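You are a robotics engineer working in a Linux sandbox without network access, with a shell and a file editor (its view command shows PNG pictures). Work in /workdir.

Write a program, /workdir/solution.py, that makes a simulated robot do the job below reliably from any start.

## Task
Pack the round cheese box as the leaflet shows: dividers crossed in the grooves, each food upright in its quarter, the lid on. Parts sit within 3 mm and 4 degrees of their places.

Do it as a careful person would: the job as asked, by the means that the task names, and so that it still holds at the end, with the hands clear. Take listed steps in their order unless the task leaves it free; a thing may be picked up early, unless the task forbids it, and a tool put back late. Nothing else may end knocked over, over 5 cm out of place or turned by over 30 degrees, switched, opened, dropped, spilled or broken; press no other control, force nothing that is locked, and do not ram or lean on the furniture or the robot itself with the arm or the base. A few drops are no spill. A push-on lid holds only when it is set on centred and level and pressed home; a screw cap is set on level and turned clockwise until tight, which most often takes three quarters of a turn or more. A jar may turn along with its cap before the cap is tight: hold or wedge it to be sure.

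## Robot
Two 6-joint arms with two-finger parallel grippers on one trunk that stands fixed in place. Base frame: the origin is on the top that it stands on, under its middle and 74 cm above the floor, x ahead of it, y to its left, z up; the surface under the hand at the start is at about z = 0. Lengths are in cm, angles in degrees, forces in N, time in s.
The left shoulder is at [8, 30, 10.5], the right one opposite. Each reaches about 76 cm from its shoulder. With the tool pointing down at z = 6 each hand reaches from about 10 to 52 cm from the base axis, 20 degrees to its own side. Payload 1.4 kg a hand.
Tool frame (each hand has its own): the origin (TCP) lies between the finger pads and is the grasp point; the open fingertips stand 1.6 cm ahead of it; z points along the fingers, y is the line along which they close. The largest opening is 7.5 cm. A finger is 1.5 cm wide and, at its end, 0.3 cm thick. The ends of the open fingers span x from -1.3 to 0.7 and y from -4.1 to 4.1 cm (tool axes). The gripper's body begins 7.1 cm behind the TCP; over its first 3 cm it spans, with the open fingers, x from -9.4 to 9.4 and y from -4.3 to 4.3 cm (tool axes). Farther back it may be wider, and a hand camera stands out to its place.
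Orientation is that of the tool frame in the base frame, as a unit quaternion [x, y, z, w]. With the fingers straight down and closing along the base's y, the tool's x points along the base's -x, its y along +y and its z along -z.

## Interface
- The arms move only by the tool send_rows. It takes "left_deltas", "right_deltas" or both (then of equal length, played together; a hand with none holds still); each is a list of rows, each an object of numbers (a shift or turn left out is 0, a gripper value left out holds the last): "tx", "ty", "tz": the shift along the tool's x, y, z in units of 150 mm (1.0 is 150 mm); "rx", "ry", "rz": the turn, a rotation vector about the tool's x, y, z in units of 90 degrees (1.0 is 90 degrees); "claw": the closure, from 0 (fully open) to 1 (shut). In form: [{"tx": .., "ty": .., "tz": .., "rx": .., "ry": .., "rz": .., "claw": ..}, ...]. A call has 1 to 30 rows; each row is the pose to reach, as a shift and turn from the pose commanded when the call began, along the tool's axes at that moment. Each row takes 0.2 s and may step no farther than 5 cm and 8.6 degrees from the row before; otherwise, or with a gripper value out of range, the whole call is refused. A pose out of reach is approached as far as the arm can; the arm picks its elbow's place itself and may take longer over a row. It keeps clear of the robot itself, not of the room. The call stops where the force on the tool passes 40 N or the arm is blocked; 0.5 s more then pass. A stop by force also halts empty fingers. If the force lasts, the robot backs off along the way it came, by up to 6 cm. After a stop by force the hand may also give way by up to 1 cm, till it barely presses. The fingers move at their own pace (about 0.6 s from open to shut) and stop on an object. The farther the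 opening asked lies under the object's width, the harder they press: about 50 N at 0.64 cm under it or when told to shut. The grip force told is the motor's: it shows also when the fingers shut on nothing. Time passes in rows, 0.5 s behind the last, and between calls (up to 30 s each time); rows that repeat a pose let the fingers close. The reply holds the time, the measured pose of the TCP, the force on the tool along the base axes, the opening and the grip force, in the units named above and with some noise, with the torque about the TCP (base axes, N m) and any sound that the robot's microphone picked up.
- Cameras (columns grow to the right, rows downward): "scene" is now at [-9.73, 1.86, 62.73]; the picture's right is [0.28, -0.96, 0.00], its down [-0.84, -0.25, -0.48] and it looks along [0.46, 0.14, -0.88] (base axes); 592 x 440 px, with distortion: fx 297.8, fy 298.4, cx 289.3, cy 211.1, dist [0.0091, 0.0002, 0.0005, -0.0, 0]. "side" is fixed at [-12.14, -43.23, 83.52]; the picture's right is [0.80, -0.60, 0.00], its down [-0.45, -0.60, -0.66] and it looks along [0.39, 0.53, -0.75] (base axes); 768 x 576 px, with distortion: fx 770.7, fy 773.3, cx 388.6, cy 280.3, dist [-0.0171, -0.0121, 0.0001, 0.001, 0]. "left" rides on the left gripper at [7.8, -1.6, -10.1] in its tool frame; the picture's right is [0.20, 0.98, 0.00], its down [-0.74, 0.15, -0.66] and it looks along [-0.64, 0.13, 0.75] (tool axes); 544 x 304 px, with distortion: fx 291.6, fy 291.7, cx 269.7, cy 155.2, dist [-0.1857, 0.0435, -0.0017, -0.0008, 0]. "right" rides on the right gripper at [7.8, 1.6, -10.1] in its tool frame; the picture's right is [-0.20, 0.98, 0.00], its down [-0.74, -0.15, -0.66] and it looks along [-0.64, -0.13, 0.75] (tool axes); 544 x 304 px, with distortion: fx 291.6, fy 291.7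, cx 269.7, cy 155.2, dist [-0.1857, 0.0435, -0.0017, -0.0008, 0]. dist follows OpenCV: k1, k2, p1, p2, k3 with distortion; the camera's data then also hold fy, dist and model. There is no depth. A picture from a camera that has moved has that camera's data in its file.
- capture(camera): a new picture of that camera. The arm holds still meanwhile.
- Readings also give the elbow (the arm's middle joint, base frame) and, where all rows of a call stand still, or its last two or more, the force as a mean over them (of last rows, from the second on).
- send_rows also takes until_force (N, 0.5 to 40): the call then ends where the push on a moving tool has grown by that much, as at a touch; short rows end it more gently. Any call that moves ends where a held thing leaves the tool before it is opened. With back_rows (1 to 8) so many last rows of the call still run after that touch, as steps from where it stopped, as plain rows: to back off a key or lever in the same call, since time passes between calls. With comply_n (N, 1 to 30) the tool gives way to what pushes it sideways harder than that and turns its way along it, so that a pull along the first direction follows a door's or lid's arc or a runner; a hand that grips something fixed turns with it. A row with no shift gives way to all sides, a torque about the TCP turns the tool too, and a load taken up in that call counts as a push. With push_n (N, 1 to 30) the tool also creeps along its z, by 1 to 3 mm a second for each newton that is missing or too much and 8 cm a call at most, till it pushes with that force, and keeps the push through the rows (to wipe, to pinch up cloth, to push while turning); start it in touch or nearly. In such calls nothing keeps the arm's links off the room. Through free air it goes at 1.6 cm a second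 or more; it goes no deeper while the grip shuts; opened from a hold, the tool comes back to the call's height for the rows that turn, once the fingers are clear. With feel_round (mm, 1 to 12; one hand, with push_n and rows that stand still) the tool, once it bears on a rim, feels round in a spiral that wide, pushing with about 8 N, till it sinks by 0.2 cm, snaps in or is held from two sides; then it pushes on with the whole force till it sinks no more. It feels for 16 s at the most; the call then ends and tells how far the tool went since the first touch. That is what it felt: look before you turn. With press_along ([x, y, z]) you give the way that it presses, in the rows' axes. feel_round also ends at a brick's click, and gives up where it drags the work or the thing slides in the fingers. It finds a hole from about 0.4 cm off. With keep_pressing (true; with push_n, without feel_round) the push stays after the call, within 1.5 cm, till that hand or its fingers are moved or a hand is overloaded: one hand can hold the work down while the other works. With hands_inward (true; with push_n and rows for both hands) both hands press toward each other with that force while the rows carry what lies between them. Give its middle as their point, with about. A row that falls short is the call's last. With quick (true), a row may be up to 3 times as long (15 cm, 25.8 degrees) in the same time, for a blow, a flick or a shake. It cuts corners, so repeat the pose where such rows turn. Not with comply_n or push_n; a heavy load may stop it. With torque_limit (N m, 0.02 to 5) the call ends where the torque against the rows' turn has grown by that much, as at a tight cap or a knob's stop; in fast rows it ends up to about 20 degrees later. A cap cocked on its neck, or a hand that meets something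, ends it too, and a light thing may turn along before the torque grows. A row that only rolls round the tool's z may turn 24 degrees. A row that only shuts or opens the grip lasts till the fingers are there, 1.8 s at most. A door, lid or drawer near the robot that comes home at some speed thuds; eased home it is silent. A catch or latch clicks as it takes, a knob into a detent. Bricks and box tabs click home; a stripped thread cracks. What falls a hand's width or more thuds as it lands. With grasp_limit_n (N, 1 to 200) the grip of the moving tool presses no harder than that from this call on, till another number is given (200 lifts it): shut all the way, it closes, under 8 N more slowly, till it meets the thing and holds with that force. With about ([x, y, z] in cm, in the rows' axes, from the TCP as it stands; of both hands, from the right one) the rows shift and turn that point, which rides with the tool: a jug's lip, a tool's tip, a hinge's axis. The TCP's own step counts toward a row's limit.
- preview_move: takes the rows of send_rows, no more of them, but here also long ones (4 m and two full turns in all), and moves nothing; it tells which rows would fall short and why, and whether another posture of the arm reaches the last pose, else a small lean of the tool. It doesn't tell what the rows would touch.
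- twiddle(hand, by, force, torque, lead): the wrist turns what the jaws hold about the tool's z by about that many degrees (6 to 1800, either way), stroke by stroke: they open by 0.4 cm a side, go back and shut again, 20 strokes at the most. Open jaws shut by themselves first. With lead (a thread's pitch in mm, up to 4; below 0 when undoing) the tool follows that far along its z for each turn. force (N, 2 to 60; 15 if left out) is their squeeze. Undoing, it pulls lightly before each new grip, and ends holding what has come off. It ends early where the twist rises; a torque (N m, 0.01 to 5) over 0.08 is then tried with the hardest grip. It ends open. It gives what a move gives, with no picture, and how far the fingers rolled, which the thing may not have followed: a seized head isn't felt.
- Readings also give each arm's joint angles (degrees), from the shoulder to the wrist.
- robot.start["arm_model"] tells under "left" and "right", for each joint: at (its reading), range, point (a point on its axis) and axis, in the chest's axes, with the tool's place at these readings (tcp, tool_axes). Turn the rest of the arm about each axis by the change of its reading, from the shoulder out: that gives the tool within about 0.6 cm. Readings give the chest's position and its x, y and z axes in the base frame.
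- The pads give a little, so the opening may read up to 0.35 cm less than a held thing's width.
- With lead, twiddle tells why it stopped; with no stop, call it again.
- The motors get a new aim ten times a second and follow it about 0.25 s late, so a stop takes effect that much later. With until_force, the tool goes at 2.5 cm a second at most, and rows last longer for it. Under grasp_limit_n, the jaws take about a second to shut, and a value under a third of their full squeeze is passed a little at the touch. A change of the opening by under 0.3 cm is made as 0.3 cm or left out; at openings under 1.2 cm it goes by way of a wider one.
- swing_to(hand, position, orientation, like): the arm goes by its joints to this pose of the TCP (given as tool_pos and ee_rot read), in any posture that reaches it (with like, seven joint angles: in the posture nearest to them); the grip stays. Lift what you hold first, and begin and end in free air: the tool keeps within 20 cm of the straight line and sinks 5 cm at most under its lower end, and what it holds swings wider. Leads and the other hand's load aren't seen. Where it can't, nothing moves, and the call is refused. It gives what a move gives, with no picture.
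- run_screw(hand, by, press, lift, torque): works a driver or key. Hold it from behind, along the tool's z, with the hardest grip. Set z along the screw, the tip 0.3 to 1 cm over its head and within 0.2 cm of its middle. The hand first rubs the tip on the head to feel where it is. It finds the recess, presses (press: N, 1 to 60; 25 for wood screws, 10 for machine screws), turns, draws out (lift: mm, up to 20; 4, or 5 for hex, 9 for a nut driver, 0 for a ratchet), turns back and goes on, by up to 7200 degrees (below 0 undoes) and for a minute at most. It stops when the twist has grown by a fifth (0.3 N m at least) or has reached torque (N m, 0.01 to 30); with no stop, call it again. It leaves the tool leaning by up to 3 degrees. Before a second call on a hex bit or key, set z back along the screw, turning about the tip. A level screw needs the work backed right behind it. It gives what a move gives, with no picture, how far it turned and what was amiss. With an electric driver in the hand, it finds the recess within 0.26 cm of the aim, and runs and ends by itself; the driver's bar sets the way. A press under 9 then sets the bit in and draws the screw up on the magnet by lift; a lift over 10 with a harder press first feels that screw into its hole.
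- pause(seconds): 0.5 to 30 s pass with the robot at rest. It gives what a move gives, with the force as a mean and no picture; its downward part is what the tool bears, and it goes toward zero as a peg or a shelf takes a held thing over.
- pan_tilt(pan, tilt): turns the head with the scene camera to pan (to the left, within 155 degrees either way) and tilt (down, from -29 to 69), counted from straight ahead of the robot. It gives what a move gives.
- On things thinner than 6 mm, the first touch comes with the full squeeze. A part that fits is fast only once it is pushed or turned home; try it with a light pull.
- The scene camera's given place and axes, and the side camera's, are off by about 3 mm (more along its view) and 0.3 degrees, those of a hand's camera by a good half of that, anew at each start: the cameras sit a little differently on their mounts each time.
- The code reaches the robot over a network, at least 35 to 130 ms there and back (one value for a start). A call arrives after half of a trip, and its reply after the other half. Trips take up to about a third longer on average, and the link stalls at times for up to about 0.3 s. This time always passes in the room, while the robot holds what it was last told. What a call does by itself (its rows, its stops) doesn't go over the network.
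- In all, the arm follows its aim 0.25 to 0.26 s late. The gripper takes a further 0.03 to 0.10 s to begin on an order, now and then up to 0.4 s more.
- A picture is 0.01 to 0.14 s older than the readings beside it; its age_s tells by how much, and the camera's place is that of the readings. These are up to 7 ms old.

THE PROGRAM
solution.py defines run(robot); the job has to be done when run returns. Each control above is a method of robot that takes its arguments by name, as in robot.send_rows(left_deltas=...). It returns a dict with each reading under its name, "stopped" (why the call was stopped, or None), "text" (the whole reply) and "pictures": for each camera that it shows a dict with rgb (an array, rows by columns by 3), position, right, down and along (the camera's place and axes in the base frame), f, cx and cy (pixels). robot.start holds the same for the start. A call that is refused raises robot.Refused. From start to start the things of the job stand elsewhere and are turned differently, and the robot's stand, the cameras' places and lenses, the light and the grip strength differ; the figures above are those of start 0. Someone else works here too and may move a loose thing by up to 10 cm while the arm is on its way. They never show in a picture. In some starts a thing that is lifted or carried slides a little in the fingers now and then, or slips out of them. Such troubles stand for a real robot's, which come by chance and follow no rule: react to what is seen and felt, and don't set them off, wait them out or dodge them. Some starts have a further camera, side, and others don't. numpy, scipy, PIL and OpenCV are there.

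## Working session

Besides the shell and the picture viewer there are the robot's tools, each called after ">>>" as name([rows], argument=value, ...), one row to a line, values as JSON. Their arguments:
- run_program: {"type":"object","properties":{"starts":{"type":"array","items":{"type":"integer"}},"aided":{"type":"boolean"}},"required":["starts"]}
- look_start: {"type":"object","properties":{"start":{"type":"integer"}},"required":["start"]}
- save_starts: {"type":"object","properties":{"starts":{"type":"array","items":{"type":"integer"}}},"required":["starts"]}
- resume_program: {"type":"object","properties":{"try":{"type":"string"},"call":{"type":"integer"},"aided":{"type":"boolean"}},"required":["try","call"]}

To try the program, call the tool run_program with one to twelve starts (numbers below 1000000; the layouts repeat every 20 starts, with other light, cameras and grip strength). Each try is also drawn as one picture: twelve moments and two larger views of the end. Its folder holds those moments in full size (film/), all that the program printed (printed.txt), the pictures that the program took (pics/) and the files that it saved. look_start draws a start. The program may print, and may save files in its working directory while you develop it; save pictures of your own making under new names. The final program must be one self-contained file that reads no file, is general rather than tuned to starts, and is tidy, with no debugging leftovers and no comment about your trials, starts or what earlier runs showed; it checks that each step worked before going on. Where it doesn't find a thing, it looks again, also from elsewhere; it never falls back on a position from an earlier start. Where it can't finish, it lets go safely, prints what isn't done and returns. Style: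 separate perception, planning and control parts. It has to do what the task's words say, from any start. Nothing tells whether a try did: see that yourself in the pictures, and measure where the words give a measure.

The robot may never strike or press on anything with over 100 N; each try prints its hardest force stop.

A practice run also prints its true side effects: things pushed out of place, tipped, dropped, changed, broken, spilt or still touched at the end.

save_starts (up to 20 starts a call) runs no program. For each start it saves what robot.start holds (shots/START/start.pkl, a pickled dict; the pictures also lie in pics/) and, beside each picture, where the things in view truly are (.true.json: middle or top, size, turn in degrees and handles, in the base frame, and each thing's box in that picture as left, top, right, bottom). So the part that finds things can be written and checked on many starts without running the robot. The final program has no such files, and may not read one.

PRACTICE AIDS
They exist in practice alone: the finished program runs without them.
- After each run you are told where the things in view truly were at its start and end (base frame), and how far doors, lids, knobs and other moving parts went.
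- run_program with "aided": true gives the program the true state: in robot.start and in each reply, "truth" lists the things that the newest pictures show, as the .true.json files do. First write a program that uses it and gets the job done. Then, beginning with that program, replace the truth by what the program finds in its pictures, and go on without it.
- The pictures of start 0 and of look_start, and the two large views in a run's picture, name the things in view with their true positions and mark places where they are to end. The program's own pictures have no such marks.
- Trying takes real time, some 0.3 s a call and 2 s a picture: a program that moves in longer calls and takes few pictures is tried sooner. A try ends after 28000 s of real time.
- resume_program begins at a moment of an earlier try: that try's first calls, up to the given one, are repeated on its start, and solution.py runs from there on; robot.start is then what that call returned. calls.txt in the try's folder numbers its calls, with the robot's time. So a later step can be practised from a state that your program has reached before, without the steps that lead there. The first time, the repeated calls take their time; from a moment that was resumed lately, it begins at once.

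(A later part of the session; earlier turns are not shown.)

View /workdir/dev/m0.png

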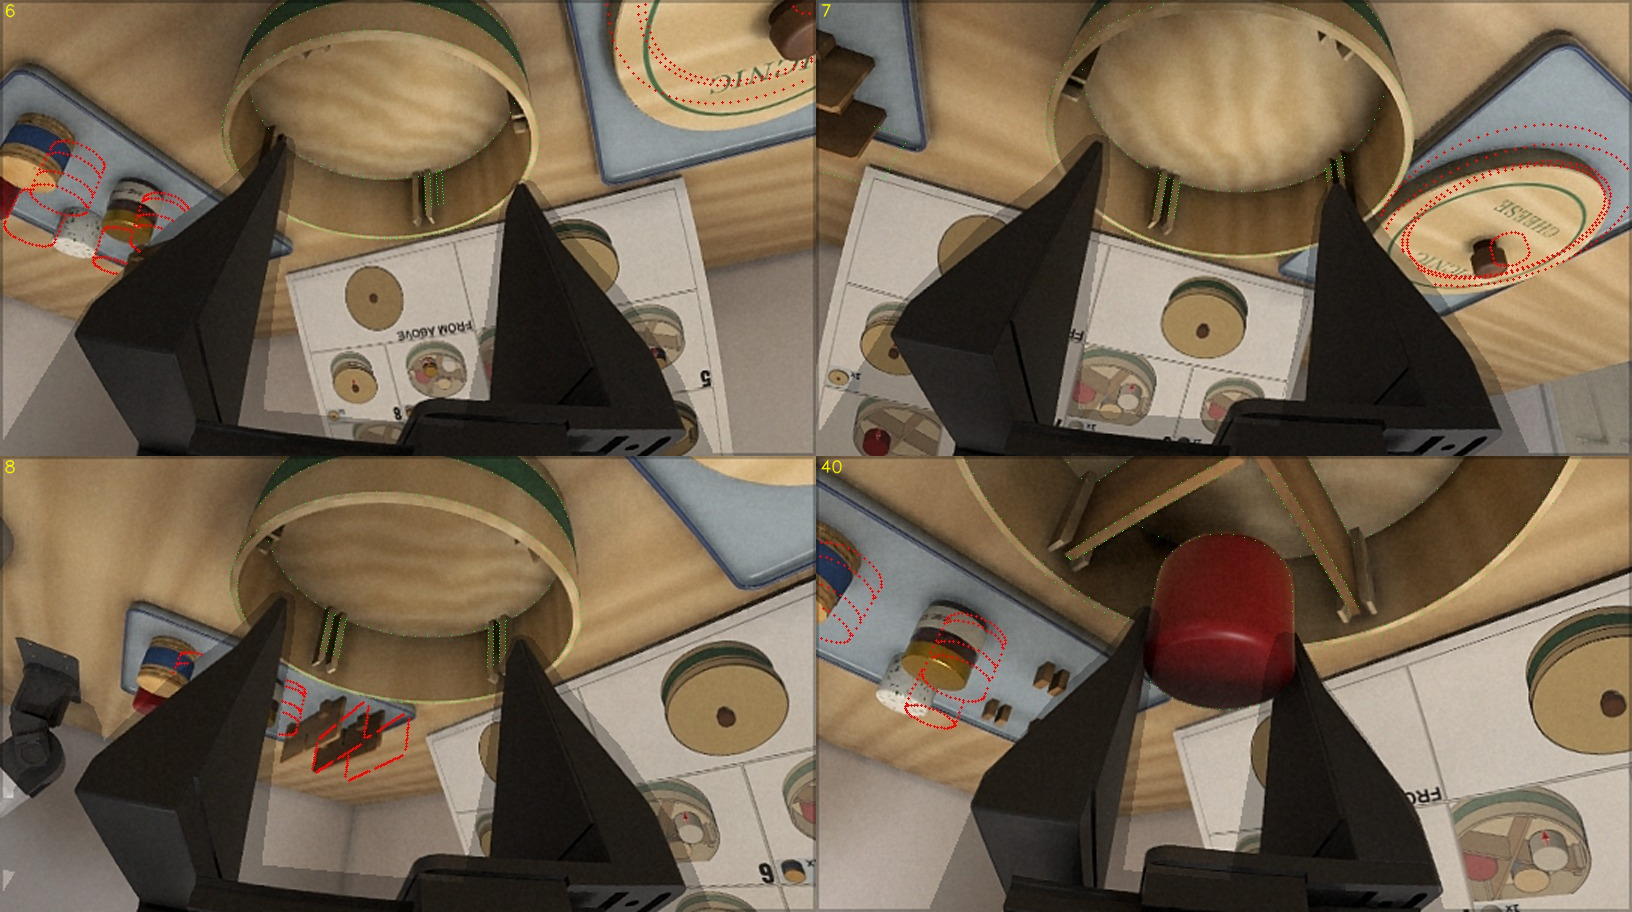

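```bash
cd /workdir; ls; cp -r src src_v61; wc -l src/*.py; cat src/p0_geometry.py src/p1_models.py
```

```text
dev
pics
runs
shots
solution.py
src
src_v1
src_v2
src_v3
src_v4
src_v5
src_v6
start0
   133 src/p0_geometry.py
   569 src/p1_models.py
   651 src/p2_perception.py
   284 src/p3_planning.py
   136 src/p4_control.py
   521 src/p5_job.py
  2294 total
"""Pack the round cheese box: two crossed dividers, four foods, then the lid.

The file has these parts:
  geometry    poses and rotations
  models      the shapes of the arms and of the things
  perception  edge fits in the pictures, fused into one belief about things and arm errors
  planning    grips, viewpoints and routes that are in reach and clear of everything
  control     moving one arm and its fingers
  job         the steps of the leaflet, each checked, and recovery from setbacks

Lengths are in cm, angles in degrees, forces in N. Poses are 4 x 4 matrices, or stacks of them.
"""
from collections import namedtuple
from contextlib import contextmanager, suppress
from copy import copy
from itertools import product

import cv2
import numpy as np
from scipy.spatial.transform import Rotation

HANDS = ("left", "right")


class Setback(Exception):
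    """A step did not work out; the job looks around again and retries."""


class NoRoute(Setback):
    """A move was not begun, since something is in the way."""


# ======================================================================================
# Geometry
# ======================================================================================

X, Y, Z = np.eye(3)


def unit(v):
    return v / (np.linalg.norm(v, axis=-1, keepdims=True) + 1e-12)


def dot(a, b):
    return (a * b).sum(-1)


def wrap(angle, period=360):
    return (angle + period / 2) % period - period / 2


def heading(v):
    return np.degrees(np.arctan2(v[..., 1], v[..., 0]))


def level(angle):
    """The level unit vector with this heading."""
    a = np.radians(angle)
    return np.stack([np.cos(a), np.sin(a), np.zeros_like(a)], -1)


def rotation(vector):
    vector = np.asarray(vector, float)
    matrices = Rotation.from_rotvec(vector.reshape(-1, 3), degrees=True).as_matrix()
    return matrices.reshape(vector.shape[:-1] + (3, 3))


def about(axis, angle):
    return rotation(np.multiply.outer(angle, axis))


def pose(R=np.eye(3), p=(0, 0, 0)):
    R, p = np.asarray(R, float), np.asarray(p, float)
    T = np.zeros(np.broadcast_shapes(R.shape[:-2], p.shape[:-1]) + (4, 4))
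    T[..., :3, :3], T[..., :3, 3], T[..., 3, 3] = R, p, 1
    return T


def invert(T):
    R = np.swapaxes(T[..., :3, :3], -1, -2)
    return pose(R, -dot(R, T[..., None, :3, 3]))


def apply(T, points):
    return points @ np.swapaxes(T[..., :3, :3], -1, -2) + T[..., None, :3, 3]


def twist(x):
    """The pose given by a shift and a rotation vector."""
    return pose(rotation(x[..., 3:]), x[..., :3])


def untwist(T):
    turn = Rotation.from_matrix(T[..., :3, :3].reshape(-1, 3, 3)).as_rotvec(degrees=True)
    return np.concatenate([T[..., :3, 3], turn.reshape(T.shape[:-2] + (3,))], -1)


def raised(T, height):
    return pose(p=np.multiply.outer(height, Z)) @ T


def tilt_of(T):
    return np.degrees(np.arccos(np.clip(T[2, 2], -1, 1)))


def grid(*axes):
    """All combinations of the values, as one array per axis."""
    return [a.ravel() for a in np.meshgrid(*axes, indexing="ij")]


FINGERS_DOWN = np.diag([-1.0, 1.0, -1.0])


def tool_pose(p, yaw, pitch, roll=0.0):
    """The hand's camera looks towards yaw; a positive pitch points the fingers that way too."""
    return pose(about(Z, yaw) @ about(-Y, pitch) @ about(X, roll) @ FINGERS_DOWN, p)


def tool_angles(T):
    R = T[..., :3, :3] @ FINGERS_DOWN
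    return (heading(R[..., 0]), np.degrees(np.arcsin(R[..., 2, 0])),
            np.degrees(np.arctan2(R[..., 2, 1], R[..., 2, 2])))


def read_tool(reply, hand):
    return pose(Rotation.from_quat(reply[hand + "_ee_rot"]).as_matrix(), reply[hand + "_tool_pos"])


def read_camera(picture):
    axes = np.array([picture["right"], picture["down"], picture["along"]]).T
    return pose(Rotation.from_matrix(axes).as_matrix(), picture["position"])


# ======================================================================================
# Models: the arms
# ======================================================================================

MAX_OPENING = 7.5
NO_POINTS = np.zeros((0, 3))
TIP = 1.6 * Z
# Cross sections of a finger in the tool frame: z, x of its back, x of its front, thickness.
FINGER = np.array([(1.6, 0.6, -0.5, 0.3), (-0.9, 0.75, -3.1, 0.8), (-3.0, 0.85, -5.8, 1.6),
                   (-5.5, 0.85, -9.0, 2.3), (-9.0, 0.85, -9.0, 2.3)])
PALM = np.array([(x, y, z) for x in (0.7, -3, -6, -9.5) for y in (-3.7, 0, 3.7) for z in (-7, -9.5)])


def ball_gap(centres, radii, other_centres, other_radii):
    gaps = np.linalg.norm(centres[..., :, None, :] - other_centres[..., None, :, :], axis=-1)
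    return (gaps - radii[:, None] - other_radii).min((-1, -2))


def finger_section(z):
    return (np.interp(z, FINGER[::-1, 0], FINGER[::-1, k]) for k in (1, 2, 3))


def finger_corners(z, opening):
    """Corners of both fingers' cross sections at the heights z, indexed [finger, height, corner]."""
    back, front, thick = finger_section(z)
    return np.array([[(x, side * (opening / 2 + y), z) for x in (back, front) for y in (0 * z, thick)]
                     for side in (-1, 1)]).transpose(0, 3, 1, 2)


def finger_edges(opening):
    return finger_corners(np.r_[np.arange(1.6, -4, -0.25), -4.5, -5.5], opening).reshape(-1, 3)


def finger_distance(points, opening):
    """Signed distance from the fingers, of points in the tool frame."""
    x, y, z = np.moveaxis(points, -1, 0)
    back, front, thick = finger_section(z)
    out = np.abs(y) - opening / 2
    return np.maximum.reduce([x - back, 0.7 * (front - x), -out, out - thick, z - TIP[2]])


class Linkage:
    """Closed-form kinematics of one arm: a turning base, three pitch joints, a side and a roll joint."""

    MIN_BEND, MAX_SIDE = 22, 68  # these keep it away from its singular postures
    UPPER_ARM = slice(0, 6)  # of the chain of links

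    def __init__(self, start, hand):
        model, used = start["arm_model"][hand], [0, 1, 3, 4, 5, 6]
        points = np.array(model["point"])[used] + start["chest position"]
        axes = np.array(model["axis"])[used]
        tool = pose(np.array(model["tool_axes"]).T, np.add(model["tcp"], start["chest position"]))
        wrist = points[5] + axes[5] * dot(points[4] - points[5], axes[5])
        self.wrist = apply(invert(tool), wrist[None])[0]
        self.base = points[0] * (1, 1, 0)
        self.shoulder = np.linalg.norm((points[1] - points[0])[:2]), points[1, 2]
        self.lengths = np.linalg.norm(np.diff([*points[1:4], wrist], axis=0), axis=1)
        self.limits = np.array(model["range"])[used]
        self.limits[1:4] += (self.solve(tool)[0] - np.array(model["at"])[used])[1:4, None]
        self.limits[0] = -120, 120
        self.limits[2, 0] = self.MIN_BEND
        self.limits[4] = -self.MAX_SIDE, self.MAX_SIDE
        self.mount = invert(read_tool(start, hand)) @ read_camera(start["pictures"][hand])

    def solve(self, T):
        """Joint angles, a point on each joint's axis, and the axes, for the tool pose T."""
        upper, fore, short = self.lengths
        wrist = T[..., :3, :3] @ self.wrist + T[..., :3, 3]
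        out = unit((wrist - self.base) * (1, 1, 0))
        across, fingers = np.cross(Z, out), T[..., :3, 2]
        down = unit(fingers - across * dot(fingers, across)[..., None])
        side_axis = np.cross(down, across)
        shoulder = self.base + out * self.shoulder[0] + Z * self.shoulder[1]
        knuckle = wrist - short * down
        span = np.linalg.norm(knuckle - shoulder, axis=-1)
        bend = np.arccos(np.clip((span ** 2 - upper ** 2 - fore ** 2) / (2 * upper * fore), -1, 1))
        lean = (np.arctan2(dot(knuckle - shoulder, out), (knuckle - shoulder)[..., 2])
                - np.arctan2(fore * np.sin(bend), upper + fore * np.cos(bend)))
        elbow = shoulder + upper * (out * np.sin(lean)[..., None] + Z * np.cos(lean)[..., None])
        dip = np.pi - np.arctan2(dot(down, out), -down[..., 2])
        angles = np.stack([np.arctan2(out[..., 1], out[..., 0]), lean, bend, dip - lean - bend,
                           np.arcsin(dot(fingers, across)),
                           np.arctan2(dot(side_axis, T[..., :3, 1]), -dot(side_axis, T[..., :3, 0]))], -1)
        points = np.stack(np.broadcast_arrays(self.base, shoulder, elbow, knuckle, wrist, wrist), -2)
        axes = np.stack(np.broadcast_arrays(Z, across, across, across, side_axis, fingers), -2)
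        return np.degrees(angles), points, axes

    def slack(self, T):
        """Degrees left to the nearest joint limit; negative when T is out of reach."""
        angles = self.solve(T)[0]
        return np.minimum(angles - self.limits[:, 0], self.limits[:, 1] - angles).min(-1)

    def turned(self, T, angles):
        """The tool pose T after each joint has turned by its angle."""
        _, points, axes = self.solve(T)
        for joint in range(5, -1, -1):
            R = rotation(axes[..., joint, :] * angles[..., joint, None])
            T = pose(R, points[..., joint, :] - dot(R, points[..., None, joint, :])) @ T
        return T

    def gravity(self, T):
        """Rough torque (N m) of the arm's weight about each joint."""
        _, points, axes = self.solve(T)
        _, shoulder, elbow, knuckle = np.moveaxis(points, -2, 0)[:4]
        hand = T[..., :3, :3] @ (self.wrist + 4.6 * Z) + T[..., :3, 3]
        loads = [((shoulder + elbow) / 2, 0.8, 1), (elbow, 0.5, 1), ((elbow + knuckle) / 2, 0.6, 2),
                 (knuckle, 0.4, 2), (hand, 0.9, 5)]
        return sum(dot(axes, np.cross(centre[..., None, :] - points, -0.0981 * mass * Z)) * (np.arange(6) <= joint)
                   for centre, mass, joint in loads)

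    def links(self, T):
        """Centres and radii of a chain of balls that covers the arm up to its wrist and the motor beside that."""
        _, points, axes = self.solve(T)
        chain = [(points[..., 0, :] + 6 * Z, 5.5)]
        for a, b, count, radius in ((1, 2, 5, 4.8), (2, 3, 5, 4.5), (3, 4, 2, 4.0)):
            chain += [(points[..., a, :] + (points[..., b, :] - points[..., a, :]) * k / count, radius)
                      for k in range(count)]
        chain += [(points[..., 4, :] + out * axes[..., 4, :], 4.0) for out in (0, 7)]
        return np.stack([c for c, _ in chain], -2), np.array([r for _, r in chain])

    def housing(self, T):
        """Balls that cover the hand's motor, its camera and its palm."""
        camera = self.mount[:3, 3]
        centres = np.vstack([self.wrist + 5.5 * Z, camera * (0.4, 0.5, 1.1), camera, PALM])
        return apply(T, centres), np.r_[3.5, 2.0, 2.3, np.full(len(PALM), 0.8)]

    def self_gap(self, T):
        """From the hand to its own shoulder and upper arm; the robot won't go where this is negative."""
        (centres, radii), (hand, sizes) = self.links(T), self.housing(T)
        return ball_gap(hand, sizes + 0.4 * (sizes > 1), centres[..., self.UPPER_ARM, :], radii[self.UPPER_ARM])

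    def balls(self, T, fingers=NO_POINTS):
        """The links and the housing, and these points on the fingers."""
        centres, radii = zip(self.links(T), self.housing(T), (apply(T, fingers), np.zeros(len(fingers))))
        return np.concatenate(centres, -2), np.concatenate(radii)


# ======================================================================================
# Models: the things
# ======================================================================================
# A thing's frame has its origin under its middle, z up. Colours are "tones": the logarithms of
# brightness, of red over green and of green over blue, less those of the wooden table.
# An edge is a row of: point, tangent, a direction across it, and the way the tone changes in
# that direction (zero if it may change in any way).
# A patch is a row of: point, tone, tolerance.

ANY, BRIGHTER, GREENER, YELLOWER = np.array([(0, 0, 0), (1, 0, 0), (-0.45, -0.89, 0), (0.5, 0.4, 0.77)])
WOOD = (0.0, 0.0, 0.0, 0.4, 0.06, 0.09)
TRAY_FLOOR = 0.4


def edges_along(points, tangents, across, change):
    return np.hstack(np.broadcast_arrays(points, tangents, np.array(across, float), change))


def line_edges(a, b, count, across, change):
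    a, b = np.array(a, float), np.array(b, float)
    return edges_along(a + np.outer((np.arange(count) + 0.5) / count, b - a), unit(b - a), across, change)


def spokes(count):
    return level(np.linspace(0, 360, 2 * count, endpoint=False)[1::2])


def ring_edges(out, radius, z, across, change):
    return edges_along(out * radius + z * Z, np.cross(Z, out), across, change)


def facing(out, eye, radius):
    """The spokes on the side of a cylinder that the eye sees squarely."""
    return out[out @ eye > radius + 0.2 * np.hypot(*eye[:2])]


def drum_edges(eye, radius, low, high, fillet, count=40, top=True, foot=True):
    """The outline of a cylinder round z with rounded rims."""
    out, rows = spokes(count), []
    far = out @ eye < radius
    for z, way, wanted in ((high - fillet, Z, top), (low + fillet, -Z, foot)):
        if wanted:
            arc = out[far == (way @ (eye - z * Z) > 0)]
            core, tangent = arc * (radius - fillet) + z * Z, np.cross(Z, arc)
            normal = unit(np.cross(tangent, eye - core))
            normal *= np.sign(dot(normal, arc + way))[:, None]
            rows.append(edges_along(core + fillet * normal, tangent, normal, ANY))
    distance = np.hypot(*eye[:2])
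    if distance > radius + 1:
        for side in level(heading(eye) + np.array([-1, 1]) * np.degrees(np.arccos(radius / distance))):
            rows.append(line_edges(side * radius + (low + fillet) * Z, side * radius + (high - fillet) * Z,
                                   max(2, round(2 * (high - low))), side, ANY))
    return np.vstack(rows)


def patches_at(points, colour):
    return np.hstack([points, np.tile(colour, (len(points), 1))])


def block_distance(points, centre, half):
    gap = np.abs(points - centre) - half
    return np.linalg.norm(np.maximum(gap, 0), axis=-1) + np.minimum(gap.max(-1), 0)


def drum_distance(points, radius, low, high, bore=None):
    r = np.hypot(points[..., 0], points[..., 1])
    radial = r - radius if bore is None else np.maximum(r - radius, bore - r)
    axial = np.maximum(low - points[..., 2], points[..., 2] - high)
    return np.hypot(np.maximum(radial, 0), np.maximum(axial, 0)) + np.minimum(np.maximum(radial, axial), 0)


def tips_at(points, yaw, pitch, roll=0.0):
    """Tool poses with the fingertips at the points."""
    return tool_pose(points, yaw, pitch, roll) @ pose(p=-TIP)


# A way to rest: the thing's pose over a spot on the ground, and the turns about the vertical that
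# are worth trying, as seen from a camera.
Posture = namedtuple("Posture", "pose yaws")


class Thing:
    """A shape that can be found in pictures and kept clear of."""
< truncated lines 376-422 >
...self.height - points[:, 2]) / (eye[2] - points[:, 2]))[:, None]
        return edges[np.hypot(at_rim[:, 0], at_rim[:, 1]) < self.bore - 0.2]

    def groove_edges(self, eye):
        """The ribs beside the empty grooves, and the tops of the dividers in the others."""
        rows = [np.zeros((0, 12))]
        for yaw in (0, 90, 180, 270):
            out = level(yaw)
            for side in (np.cross(Z, out), np.cross(out, Z)):
                if yaw % 180 in self.filled:
                    top = side * Divider.width / 2 + (self.floor + Divider.height) * Z
                    rows.append(line_edges(top + 0.8 * out, top + 7.4 * out, 14, -side,
                                           BRIGHTER if side @ eye > 1 else ANY))
                elif out @ eye < 5.5:
                    for offset, across in ((0.264, side), (0.70, -side)):
                        foot = out * self.rib_radius + side * offset
                        rows.append(line_edges(foot + Z, foot + 4.1 * Z, 12, across, BRIGHTER))
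        return self.shows_inside(eye, np.vstack(rows))

    def edges(self, eye):
        out = spokes(120)
        far, near, floor = out[out @ eye < 6], out[out @ eye > 11], out[::2][out[::2] @ eye < 5]
        rows = [ring_edges(far, self.bore, self.height, far, BRIGHTER),
                ring_edges(out, self.radius, self.height, out, ANY),
                ring_edges(near, 8.75, 1.226, Z, GREENER), ring_edges(near, 8.75, 3.309, -Z, GREENER),
                self.shows_inside(eye, ring_edges(floor, self.bore, 0.42, -floor, BRIGHTER))]
        return np.vstack(rows + [self.groove_edges(eye)] * self.grooves_known)

    def patches(self, eye):
        return np.vstack([patches_at(facing(spokes(24), eye, 8.75) * 8.75 + 2.27 * Z, self.band),
                          patches_at(spokes(12) * 8.52 + self.height * Z, (0.1, 0, 0, 0.5, 0.08, 0.12))])

    def distance(self, points):
        ribs = np.stack([np.abs(points[..., :2]).max(-1), np.abs(points[..., :2]).min(-1), points[..., 2]], -1)
        return np.minimum.reduce([drum_distance(points, self.radius, 0, self.height, self.bore),
                                  drum_distance(points, self.radius, 0, self.floor),
                                  block_distance(ribs, (8.0, 0, 2.4), (0.45, 0.7, 2.4))])


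class Leaflet(Thing):
    """The leaflet's foot runs along x, and it leans back towards y."""

    name, radius, height, symmetry = "leaflet", 21.0, 26.5, 360
    slope = about(-X, 29)
    paper = (0.2, -0.1, -0.18, 0.25, 0.04, 0.05)

    def edges(self, eye):
        up, half = self.slope[:, 2], self.radius * X
        return np.vstack([line_edges(0.4 * up - half, 0.4 * up + half, 40, up, (0.4, -0.45, -0.8))]
                         + [line_edges(s * half + up, s * half + 12 * up, 12, s * X, ANY) for s in (-1, 1)])

    def patches(self, eye):
        row = np.outer(np.linspace(-19.5, 19.5, 10), X)
        return np.vstack([patches_at(row + 2.2 * self.slope[:, 2], self.paper),
                          patches_at(row[::3] - 1.5 * Y, WOOD),
                          patches_at(np.outer((-23, 23), X) + Y, WOOD)])

    def distance(self, points):
        return block_distance(points @ self.slope, (0, 5, 15), (self.radius, 5, 16))


class Tray:
    """A flat rectangle with a rim, round these points of the table."""

    rim_height = 1.2

    def __init__(self, points):
        centre, size, yaw = cv2.minAreaRect(points.astype(np.float32))
        self.frame, self.half = invert(pose(about(Z, yaw), (*centre, 0))), np.array(size) / 2

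    def inset(self, points):
        """How far within its outline the points are."""
        return (self.half - np.abs(apply(self.frame, points)[..., :2])).min(-1)

    def distance(self, points):
        """From its rim."""
        return np.maximum(np.abs(self.inset(points)) - 0.5, points[..., 2] - self.rim_height)


class Rack:
    """The two pairs of blocks on the tray between which a divider stands at the pose T."""

    def __init__(self, T):
        self.frame = invert(T)

    def distance(self, points):
        return block_distance(np.abs(apply(self.frame, points)), (4.9, 0, 0), (0.6, 0.95, 1.6))


# Tool poses in a part's frame to choose from, how well each holds it, its width there, the force to use,
# by how many degrees it may sway about the tool's x, and how exactly the hand has to be placed.
Grips = namedtuple("Grips", "poses merits width squeeze sway tolerance", defaults=[0.25, 0.13])


class Part(Thing):
    """A thing to be packed."""

    play = (1.2, 2.0)  # by how much the open fingers are wider than it: at least, and where there is room
    stands = True      # on its own, so that it can be put down and gripped anew
    seat = None        # its pose in the packed box, whose x points right and y away from the robot
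    tolerance = None   # from that pose: sideways, in height and in degrees

    def grips(self):
        """The grips by which it can be packed."""
        raise NotImplementedError

    def rescue_grips(self):
        """Further kinds of grips, by which it can be picked up when it has fallen over."""
        return []

    def turns(self):
        """Turns about z that leave it unchanged."""
        return pose(about(Z, np.arange(0.0, 360, self.symmetry or 7.5)))


class Divider(Part):
    radius, height, width, chamfer, symmetry = 8.2, 4.4, 0.4, 0.3, 180
    entry, tolerance, stands = Box.rib_top, (0.5, 0.25, 2.0), False
    colour = (-0.5, 0.1, 0.09, 0.55, 0.07, 0.1)

    def __init__(self, name, notch_up, yaw):
        self.name, self.notch_up, self.yaw = name, notch_up, yaw
        self.seat = pose(about(Z, yaw), Box.floor * Z)

    def postures(self):
        return super().postures() + [  # flat on the ground, and on the blocks of its tray
            Posture(pose(about(X, 90), (0, self.height / 2, z)), np.arange(-84.0, 90, 6))
            for z in (self.width / 2, 1.8)]

    def edges(self, eye):
        near, top = np.sign(eye[1]) * 0.2 * Y, self.height * Z
        low, high = (2.4, 4.1) if self.notch_up else (0.3, 2.0)
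        rows = [line_edges(near + (x, 0, low), near + (x, 0, high), 5, X, ANY)
                for x in (-0.27, 0.27) if abs(eye[1]) > abs(eye[0])]
        for out in (X, -X):
            inner, outer = 0.8 * out, 7.8 * out
            rim = top + (-near if eye[2] > self.height else near)
            rows.append(line_edges(rim + inner, rim + outer, 18, Z, ANY))
            if eye[2] - self.height > abs(eye[1]):
                rows.append(line_edges(top + near + inner, top + near + outer, 18, -near, BRIGHTER))
            if abs(eye[1]) > 1:
                foot = -near if eye[2] < 0 else near
                rows.append(line_edges(foot + inner, foot + outer, 18, -Z, ANY))
            end = self.radius * out + (-near if out @ eye > self.radius else near)
            rows.append(line_edges(end + 0.4 * Z, end + 4.0 * Z, 12, out, ANY))
            rows += self.corner_edges(eye, out)
        return np.vstack(rows)

    def corner_edges(self, eye, out):
        """The short edges across the chamfered corners of one end, which show from nearby and edge-on."""
        end, c = self.radius * out, self.chamfer
        corners = (end - c * out, end + c * Z, end + (self.height - c) * Z, end - c * out + self.height * Z)
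        faces = unit(np.array([-Z, out - Z, out, out + Z, Z]))
        return [line_edges(corner - 0.12 * Y, corner + 0.12 * Y, 4, out + Z, ANY) for k, corner in enumerate(corners)
                if (faces[k:k + 2] @ unit(eye - corner)).max() > 0.3
                and abs(unit(eye - corner)[1]) < 0.5 and np.linalg.norm(eye - corner) < 18]

    def patches(self, eye):
        """On its face; seen edge-on, that mirrors its surroundings, and then on its upper edge."""
        x, z = grid((-7.4, -5, -2.5, 2.5, 5, 7.4), (1.2, 3.2))
        if abs(unit(eye)[1]) < 0.2:
            z = 0 * x + self.height * (eye[2] > 0)
        return patches_at(np.c_[x, 0 * x, z], self.colour)

    def distance(self, points):
        return block_distance(points, (0, 0, self.height / 2), (self.radius, self.width / 2, self.height / 2))

    def hull(self):
        return np.stack(grid(np.linspace(-self.radius, self.radius, 17), (-0.2, 0.2), (0, self.height)), -1)

    def grips(self):
        offset, depth, pitch = grid((-4, -3.2, -2.6, 2.6, 3.2, 4), (1.5, 2.1), np.arange(-10.0, 41, 5))
        merits = -np.abs(pitch - 18) / 60 - np.abs(offset) / 5 + 0.1 * (offset > 0) + depth
        return Grips(tips_at(np.c_[offset, 0 * offset, self.height - depth], 0, pitch), merits, self.width, 40)

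    def on_face(self, poses):
        """Into its own frame, from one that lies on either of its faces with x along it and z up."""
        return np.concatenate([pose(about(X, side), self.height / 2 * Z) @ poses for side in (-90, 90)])

    def rescue_grips(self):
        """By an end, by its lower edge, or from one long edge to the other."""
        upright = self.grips()
        yaw, slant = grid((0, 180), np.arange(-40.0, 41, 10))
        ends = tips_at((self.radius - 2.2, 0, self.height / 2), yaw, yaw - 90 + slant)
        offset, pitch, skew = grid((-6.5, -4, -1.6, 1.6, 4, 6.5), np.arange(-10.0, 41, 10), np.arange(-24.0, 25, 8))
        across = pose(about(X, skew)) @ tips_at(np.outer(offset, X), 0, pitch)
        across[:, :3, 3] += across[:, :3, 2] * (0.25 + np.abs(skew) / 26)[:, None]
        merits = -np.abs(pitch - 5) / 40 - np.abs(skew) / 16 - np.abs(offset) / 5
        return [Grips(ends, 1 - np.abs(slant) / 60, self.width, 40),
                upright._replace(poses=pose(about(X, 180), self.height * Z) @ upright.poses),
                Grips(self.on_face(across), np.tile(merits, 2), self.height, 12, 5, 0.3)]

    def touches(self):
        """With the fingertips just before the end that its x points to, when it lies on either face."""
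        yaw, pitch = np.array([(0, -10), (0, 0), (0, 10), (0, 20), (180, 25), (180, 35), (180, 45)], float).T
        poses = self.on_face(tips_at((self.radius + 1.1, 0, -0.15), yaw, pitch))
        return Grips(poses, np.zeros(len(poses)), 0, 0)


class Food(Part):
    """A round food; rings are its printed edges: radius, height and the change of tone upwards."""

    play, tolerance = (0.45, 1.6), (0.25, 0.3, 3.0)

    def __init__(self, name, quarter, radius, height, fillet, squeeze, top, side, rings=()):
        self.name, self.radius, self.height, self.fillet = name, radius, height, fillet
        self.top, self.side, self.rings = top, side, rings
        self.squeeze = squeeze
        self.seat = pose(p=(3.25 * quarter[0], 3.25 * quarter[1], Box.floor))

    def silhouette(self, eye):
        return drum_edges(eye, self.radius, 0, self.height, self.fillet)

    def postures(self):
        lying = pose(about(Y, 90), (-self.height / 2, 0, self.radius))
        return super().postures() + [Posture(lying, np.arange(0.0, 360, 22.5))]

    def edges(self, eye):
        near = facing(spokes(40), eye, self.radius)
        return np.vstack([self.silhouette(eye)]
                         + [ring_edges(near, r, z, Z, change) for r, z, change in self.rings])

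    def patches(self, eye):
        z, colour = self.side
        top = spokes(8 if eye[2] > self.height + 2 else 0) * (self.radius - 0.7) + self.height * Z
        return np.vstack([patches_at(top, self.top),
                          patches_at(facing(spokes(12), eye, self.radius) * self.radius + z * Z, colour)])

    def grips(self):
        shift, depth, pitch = grid((-0.4, 0.0, 0.4, 0.8), (1.3, 1.7), np.arange(10.0, 41, 5))
        merits = -np.abs(pitch - 20) / 100 - np.abs(shift) / 4 + depth / 4
        poses = tips_at(np.c_[shift, 0 * shift, self.height - depth], 0, pitch)
        return Grips(poses, merits, 2 * self.radius, self.squeeze)

    def rescue_grips(self):
        """Across its middle, from the side or from below, which leaves its top free."""
        pitch = np.arange(120.0, 286, 5)
        poses = tips_at(self.height / 2 * Z, 0, pitch) @ pose(p=0.8 * Z)
        return [Grips(poses, -np.abs(pitch - 210) / 200, 2 * self.radius, self.squeeze)]


class Jar(Food):
    cap_radius, cap_foot = 2.03, 3.33

    def postures(self):
        return super().postures() + [Posture(pose(about(X, 180), self.height * Z), [0.0])]

    def silhouette(self, eye):
        return np.vstack([drum_edges(eye, self.cap_radius, self.cap_foot, self.height, 0.05, foot=False),
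                          drum_edges(eye, self.radius, 0, 3.2, 0.2, top=False)])


class Lid(Part):
    name, radius, height = "lid", 9.14, 4.0
    entry, tolerance = Box.height, (0.7, 0.18, 1.5)
    top, knob_foot, knob_radius = 1.62, 2.5, 1.27
    seat = pose(p=4.5 * Z)

    def edges(self, eye):
        out = spokes(100)
        near = facing(out, eye, self.radius)
        return np.vstack([drum_edges(eye, self.knob_radius, self.knob_foot, self.height, 0.25, count=24),
                          ring_edges(out, self.radius, self.top, out, ANY),
                          ring_edges(near, self.radius, 0, Z, ANY),
                          ring_edges(out, 7.29, self.top, out, GREENER),
                          ring_edges(out, 7.64, self.top, -out, GREENER)])

    def patches(self, eye):
        return np.vstack([patches_at(spokes(4) * 0.6 + self.height * Z, (-0.7, 0.12, -0.1, 0.45, 0.1, 0.12)),
                          patches_at(spokes(8) * 8.4 + self.top * Z, (0.2, -0.01, 0.03, 0.35, 0.06, 0.09))])

    def distance(self, points):
        return np.minimum(drum_distance(points, self.radius, 0, self.top),
                          drum_distance(points, self.knob_radius, 0, self.height))

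    def hull(self):
        return np.vstack([spokes(24) * self.radius, spokes(24) * self.radius + self.top * Z,
                          spokes(8) * self.knob_radius + self.height * Z])

    def grips(self):
        pitch = np.arange(5.0, 36, 5)
        return Grips(tips_at((self.top + 0.5) * Z, 0, pitch), -np.abs(pitch - 18) / 60, 2 * self.knob_radius, 40)


def leaflet_steps():
    """The parts in the order in which the leaflet packs them, each with its seat."""
    red, white = (-0.6, 0.7, -0.22, 0.6, 0.3, 0.12), (0.25, -0.11, -0.17, 0.45, 0.05, 0.07)
    return [
        Divider("divider with its notch up", True, 0),
        Divider("divider with its notch down", False, 90),
        Food("cheddar", (1, 1), 2.28, 3.72, 0.28, 6, red, (2.0, red)),
        Food("crackers", (-1, 1), 2.155, 4.05, 0.05, 6,
             (0.12, 0.08, 0.18, 0.35, 0.06, 0.08), (2.0, (-0.7, -0.6, -0.6, 0.6, 0.3, 0.25)),
             [(2.15, 1.15, -YELLOWER), (2.15, 2.85, YELLOWER), (2.13, 4.03, BRIGHTER)]),
        Food("goat cheese", (-1, -1), 2.1, 3.5, 0.15, 5,
             white, (2.4, (-0.1, -0.08, -0.14, 0.45, 0.06, 0.08)), [(2.06, 3.46, BRIGHTER)]),
        Jar("jar", (1, -1), 2.09, 4.27, 0.05, 7,
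            (-0.2, 0.1, 0.58, 0.7, 0.12, 0.25), (1.5, (-0.3, -0.07, -0.12, 0.6, 0.08, 0.12)),
            [(2.09, 0.67, BRIGHTER), (2.09, 2.28, -BRIGHTER), (2.03, 3.33, YELLOWER)]),
        Lid(),
    ]
```

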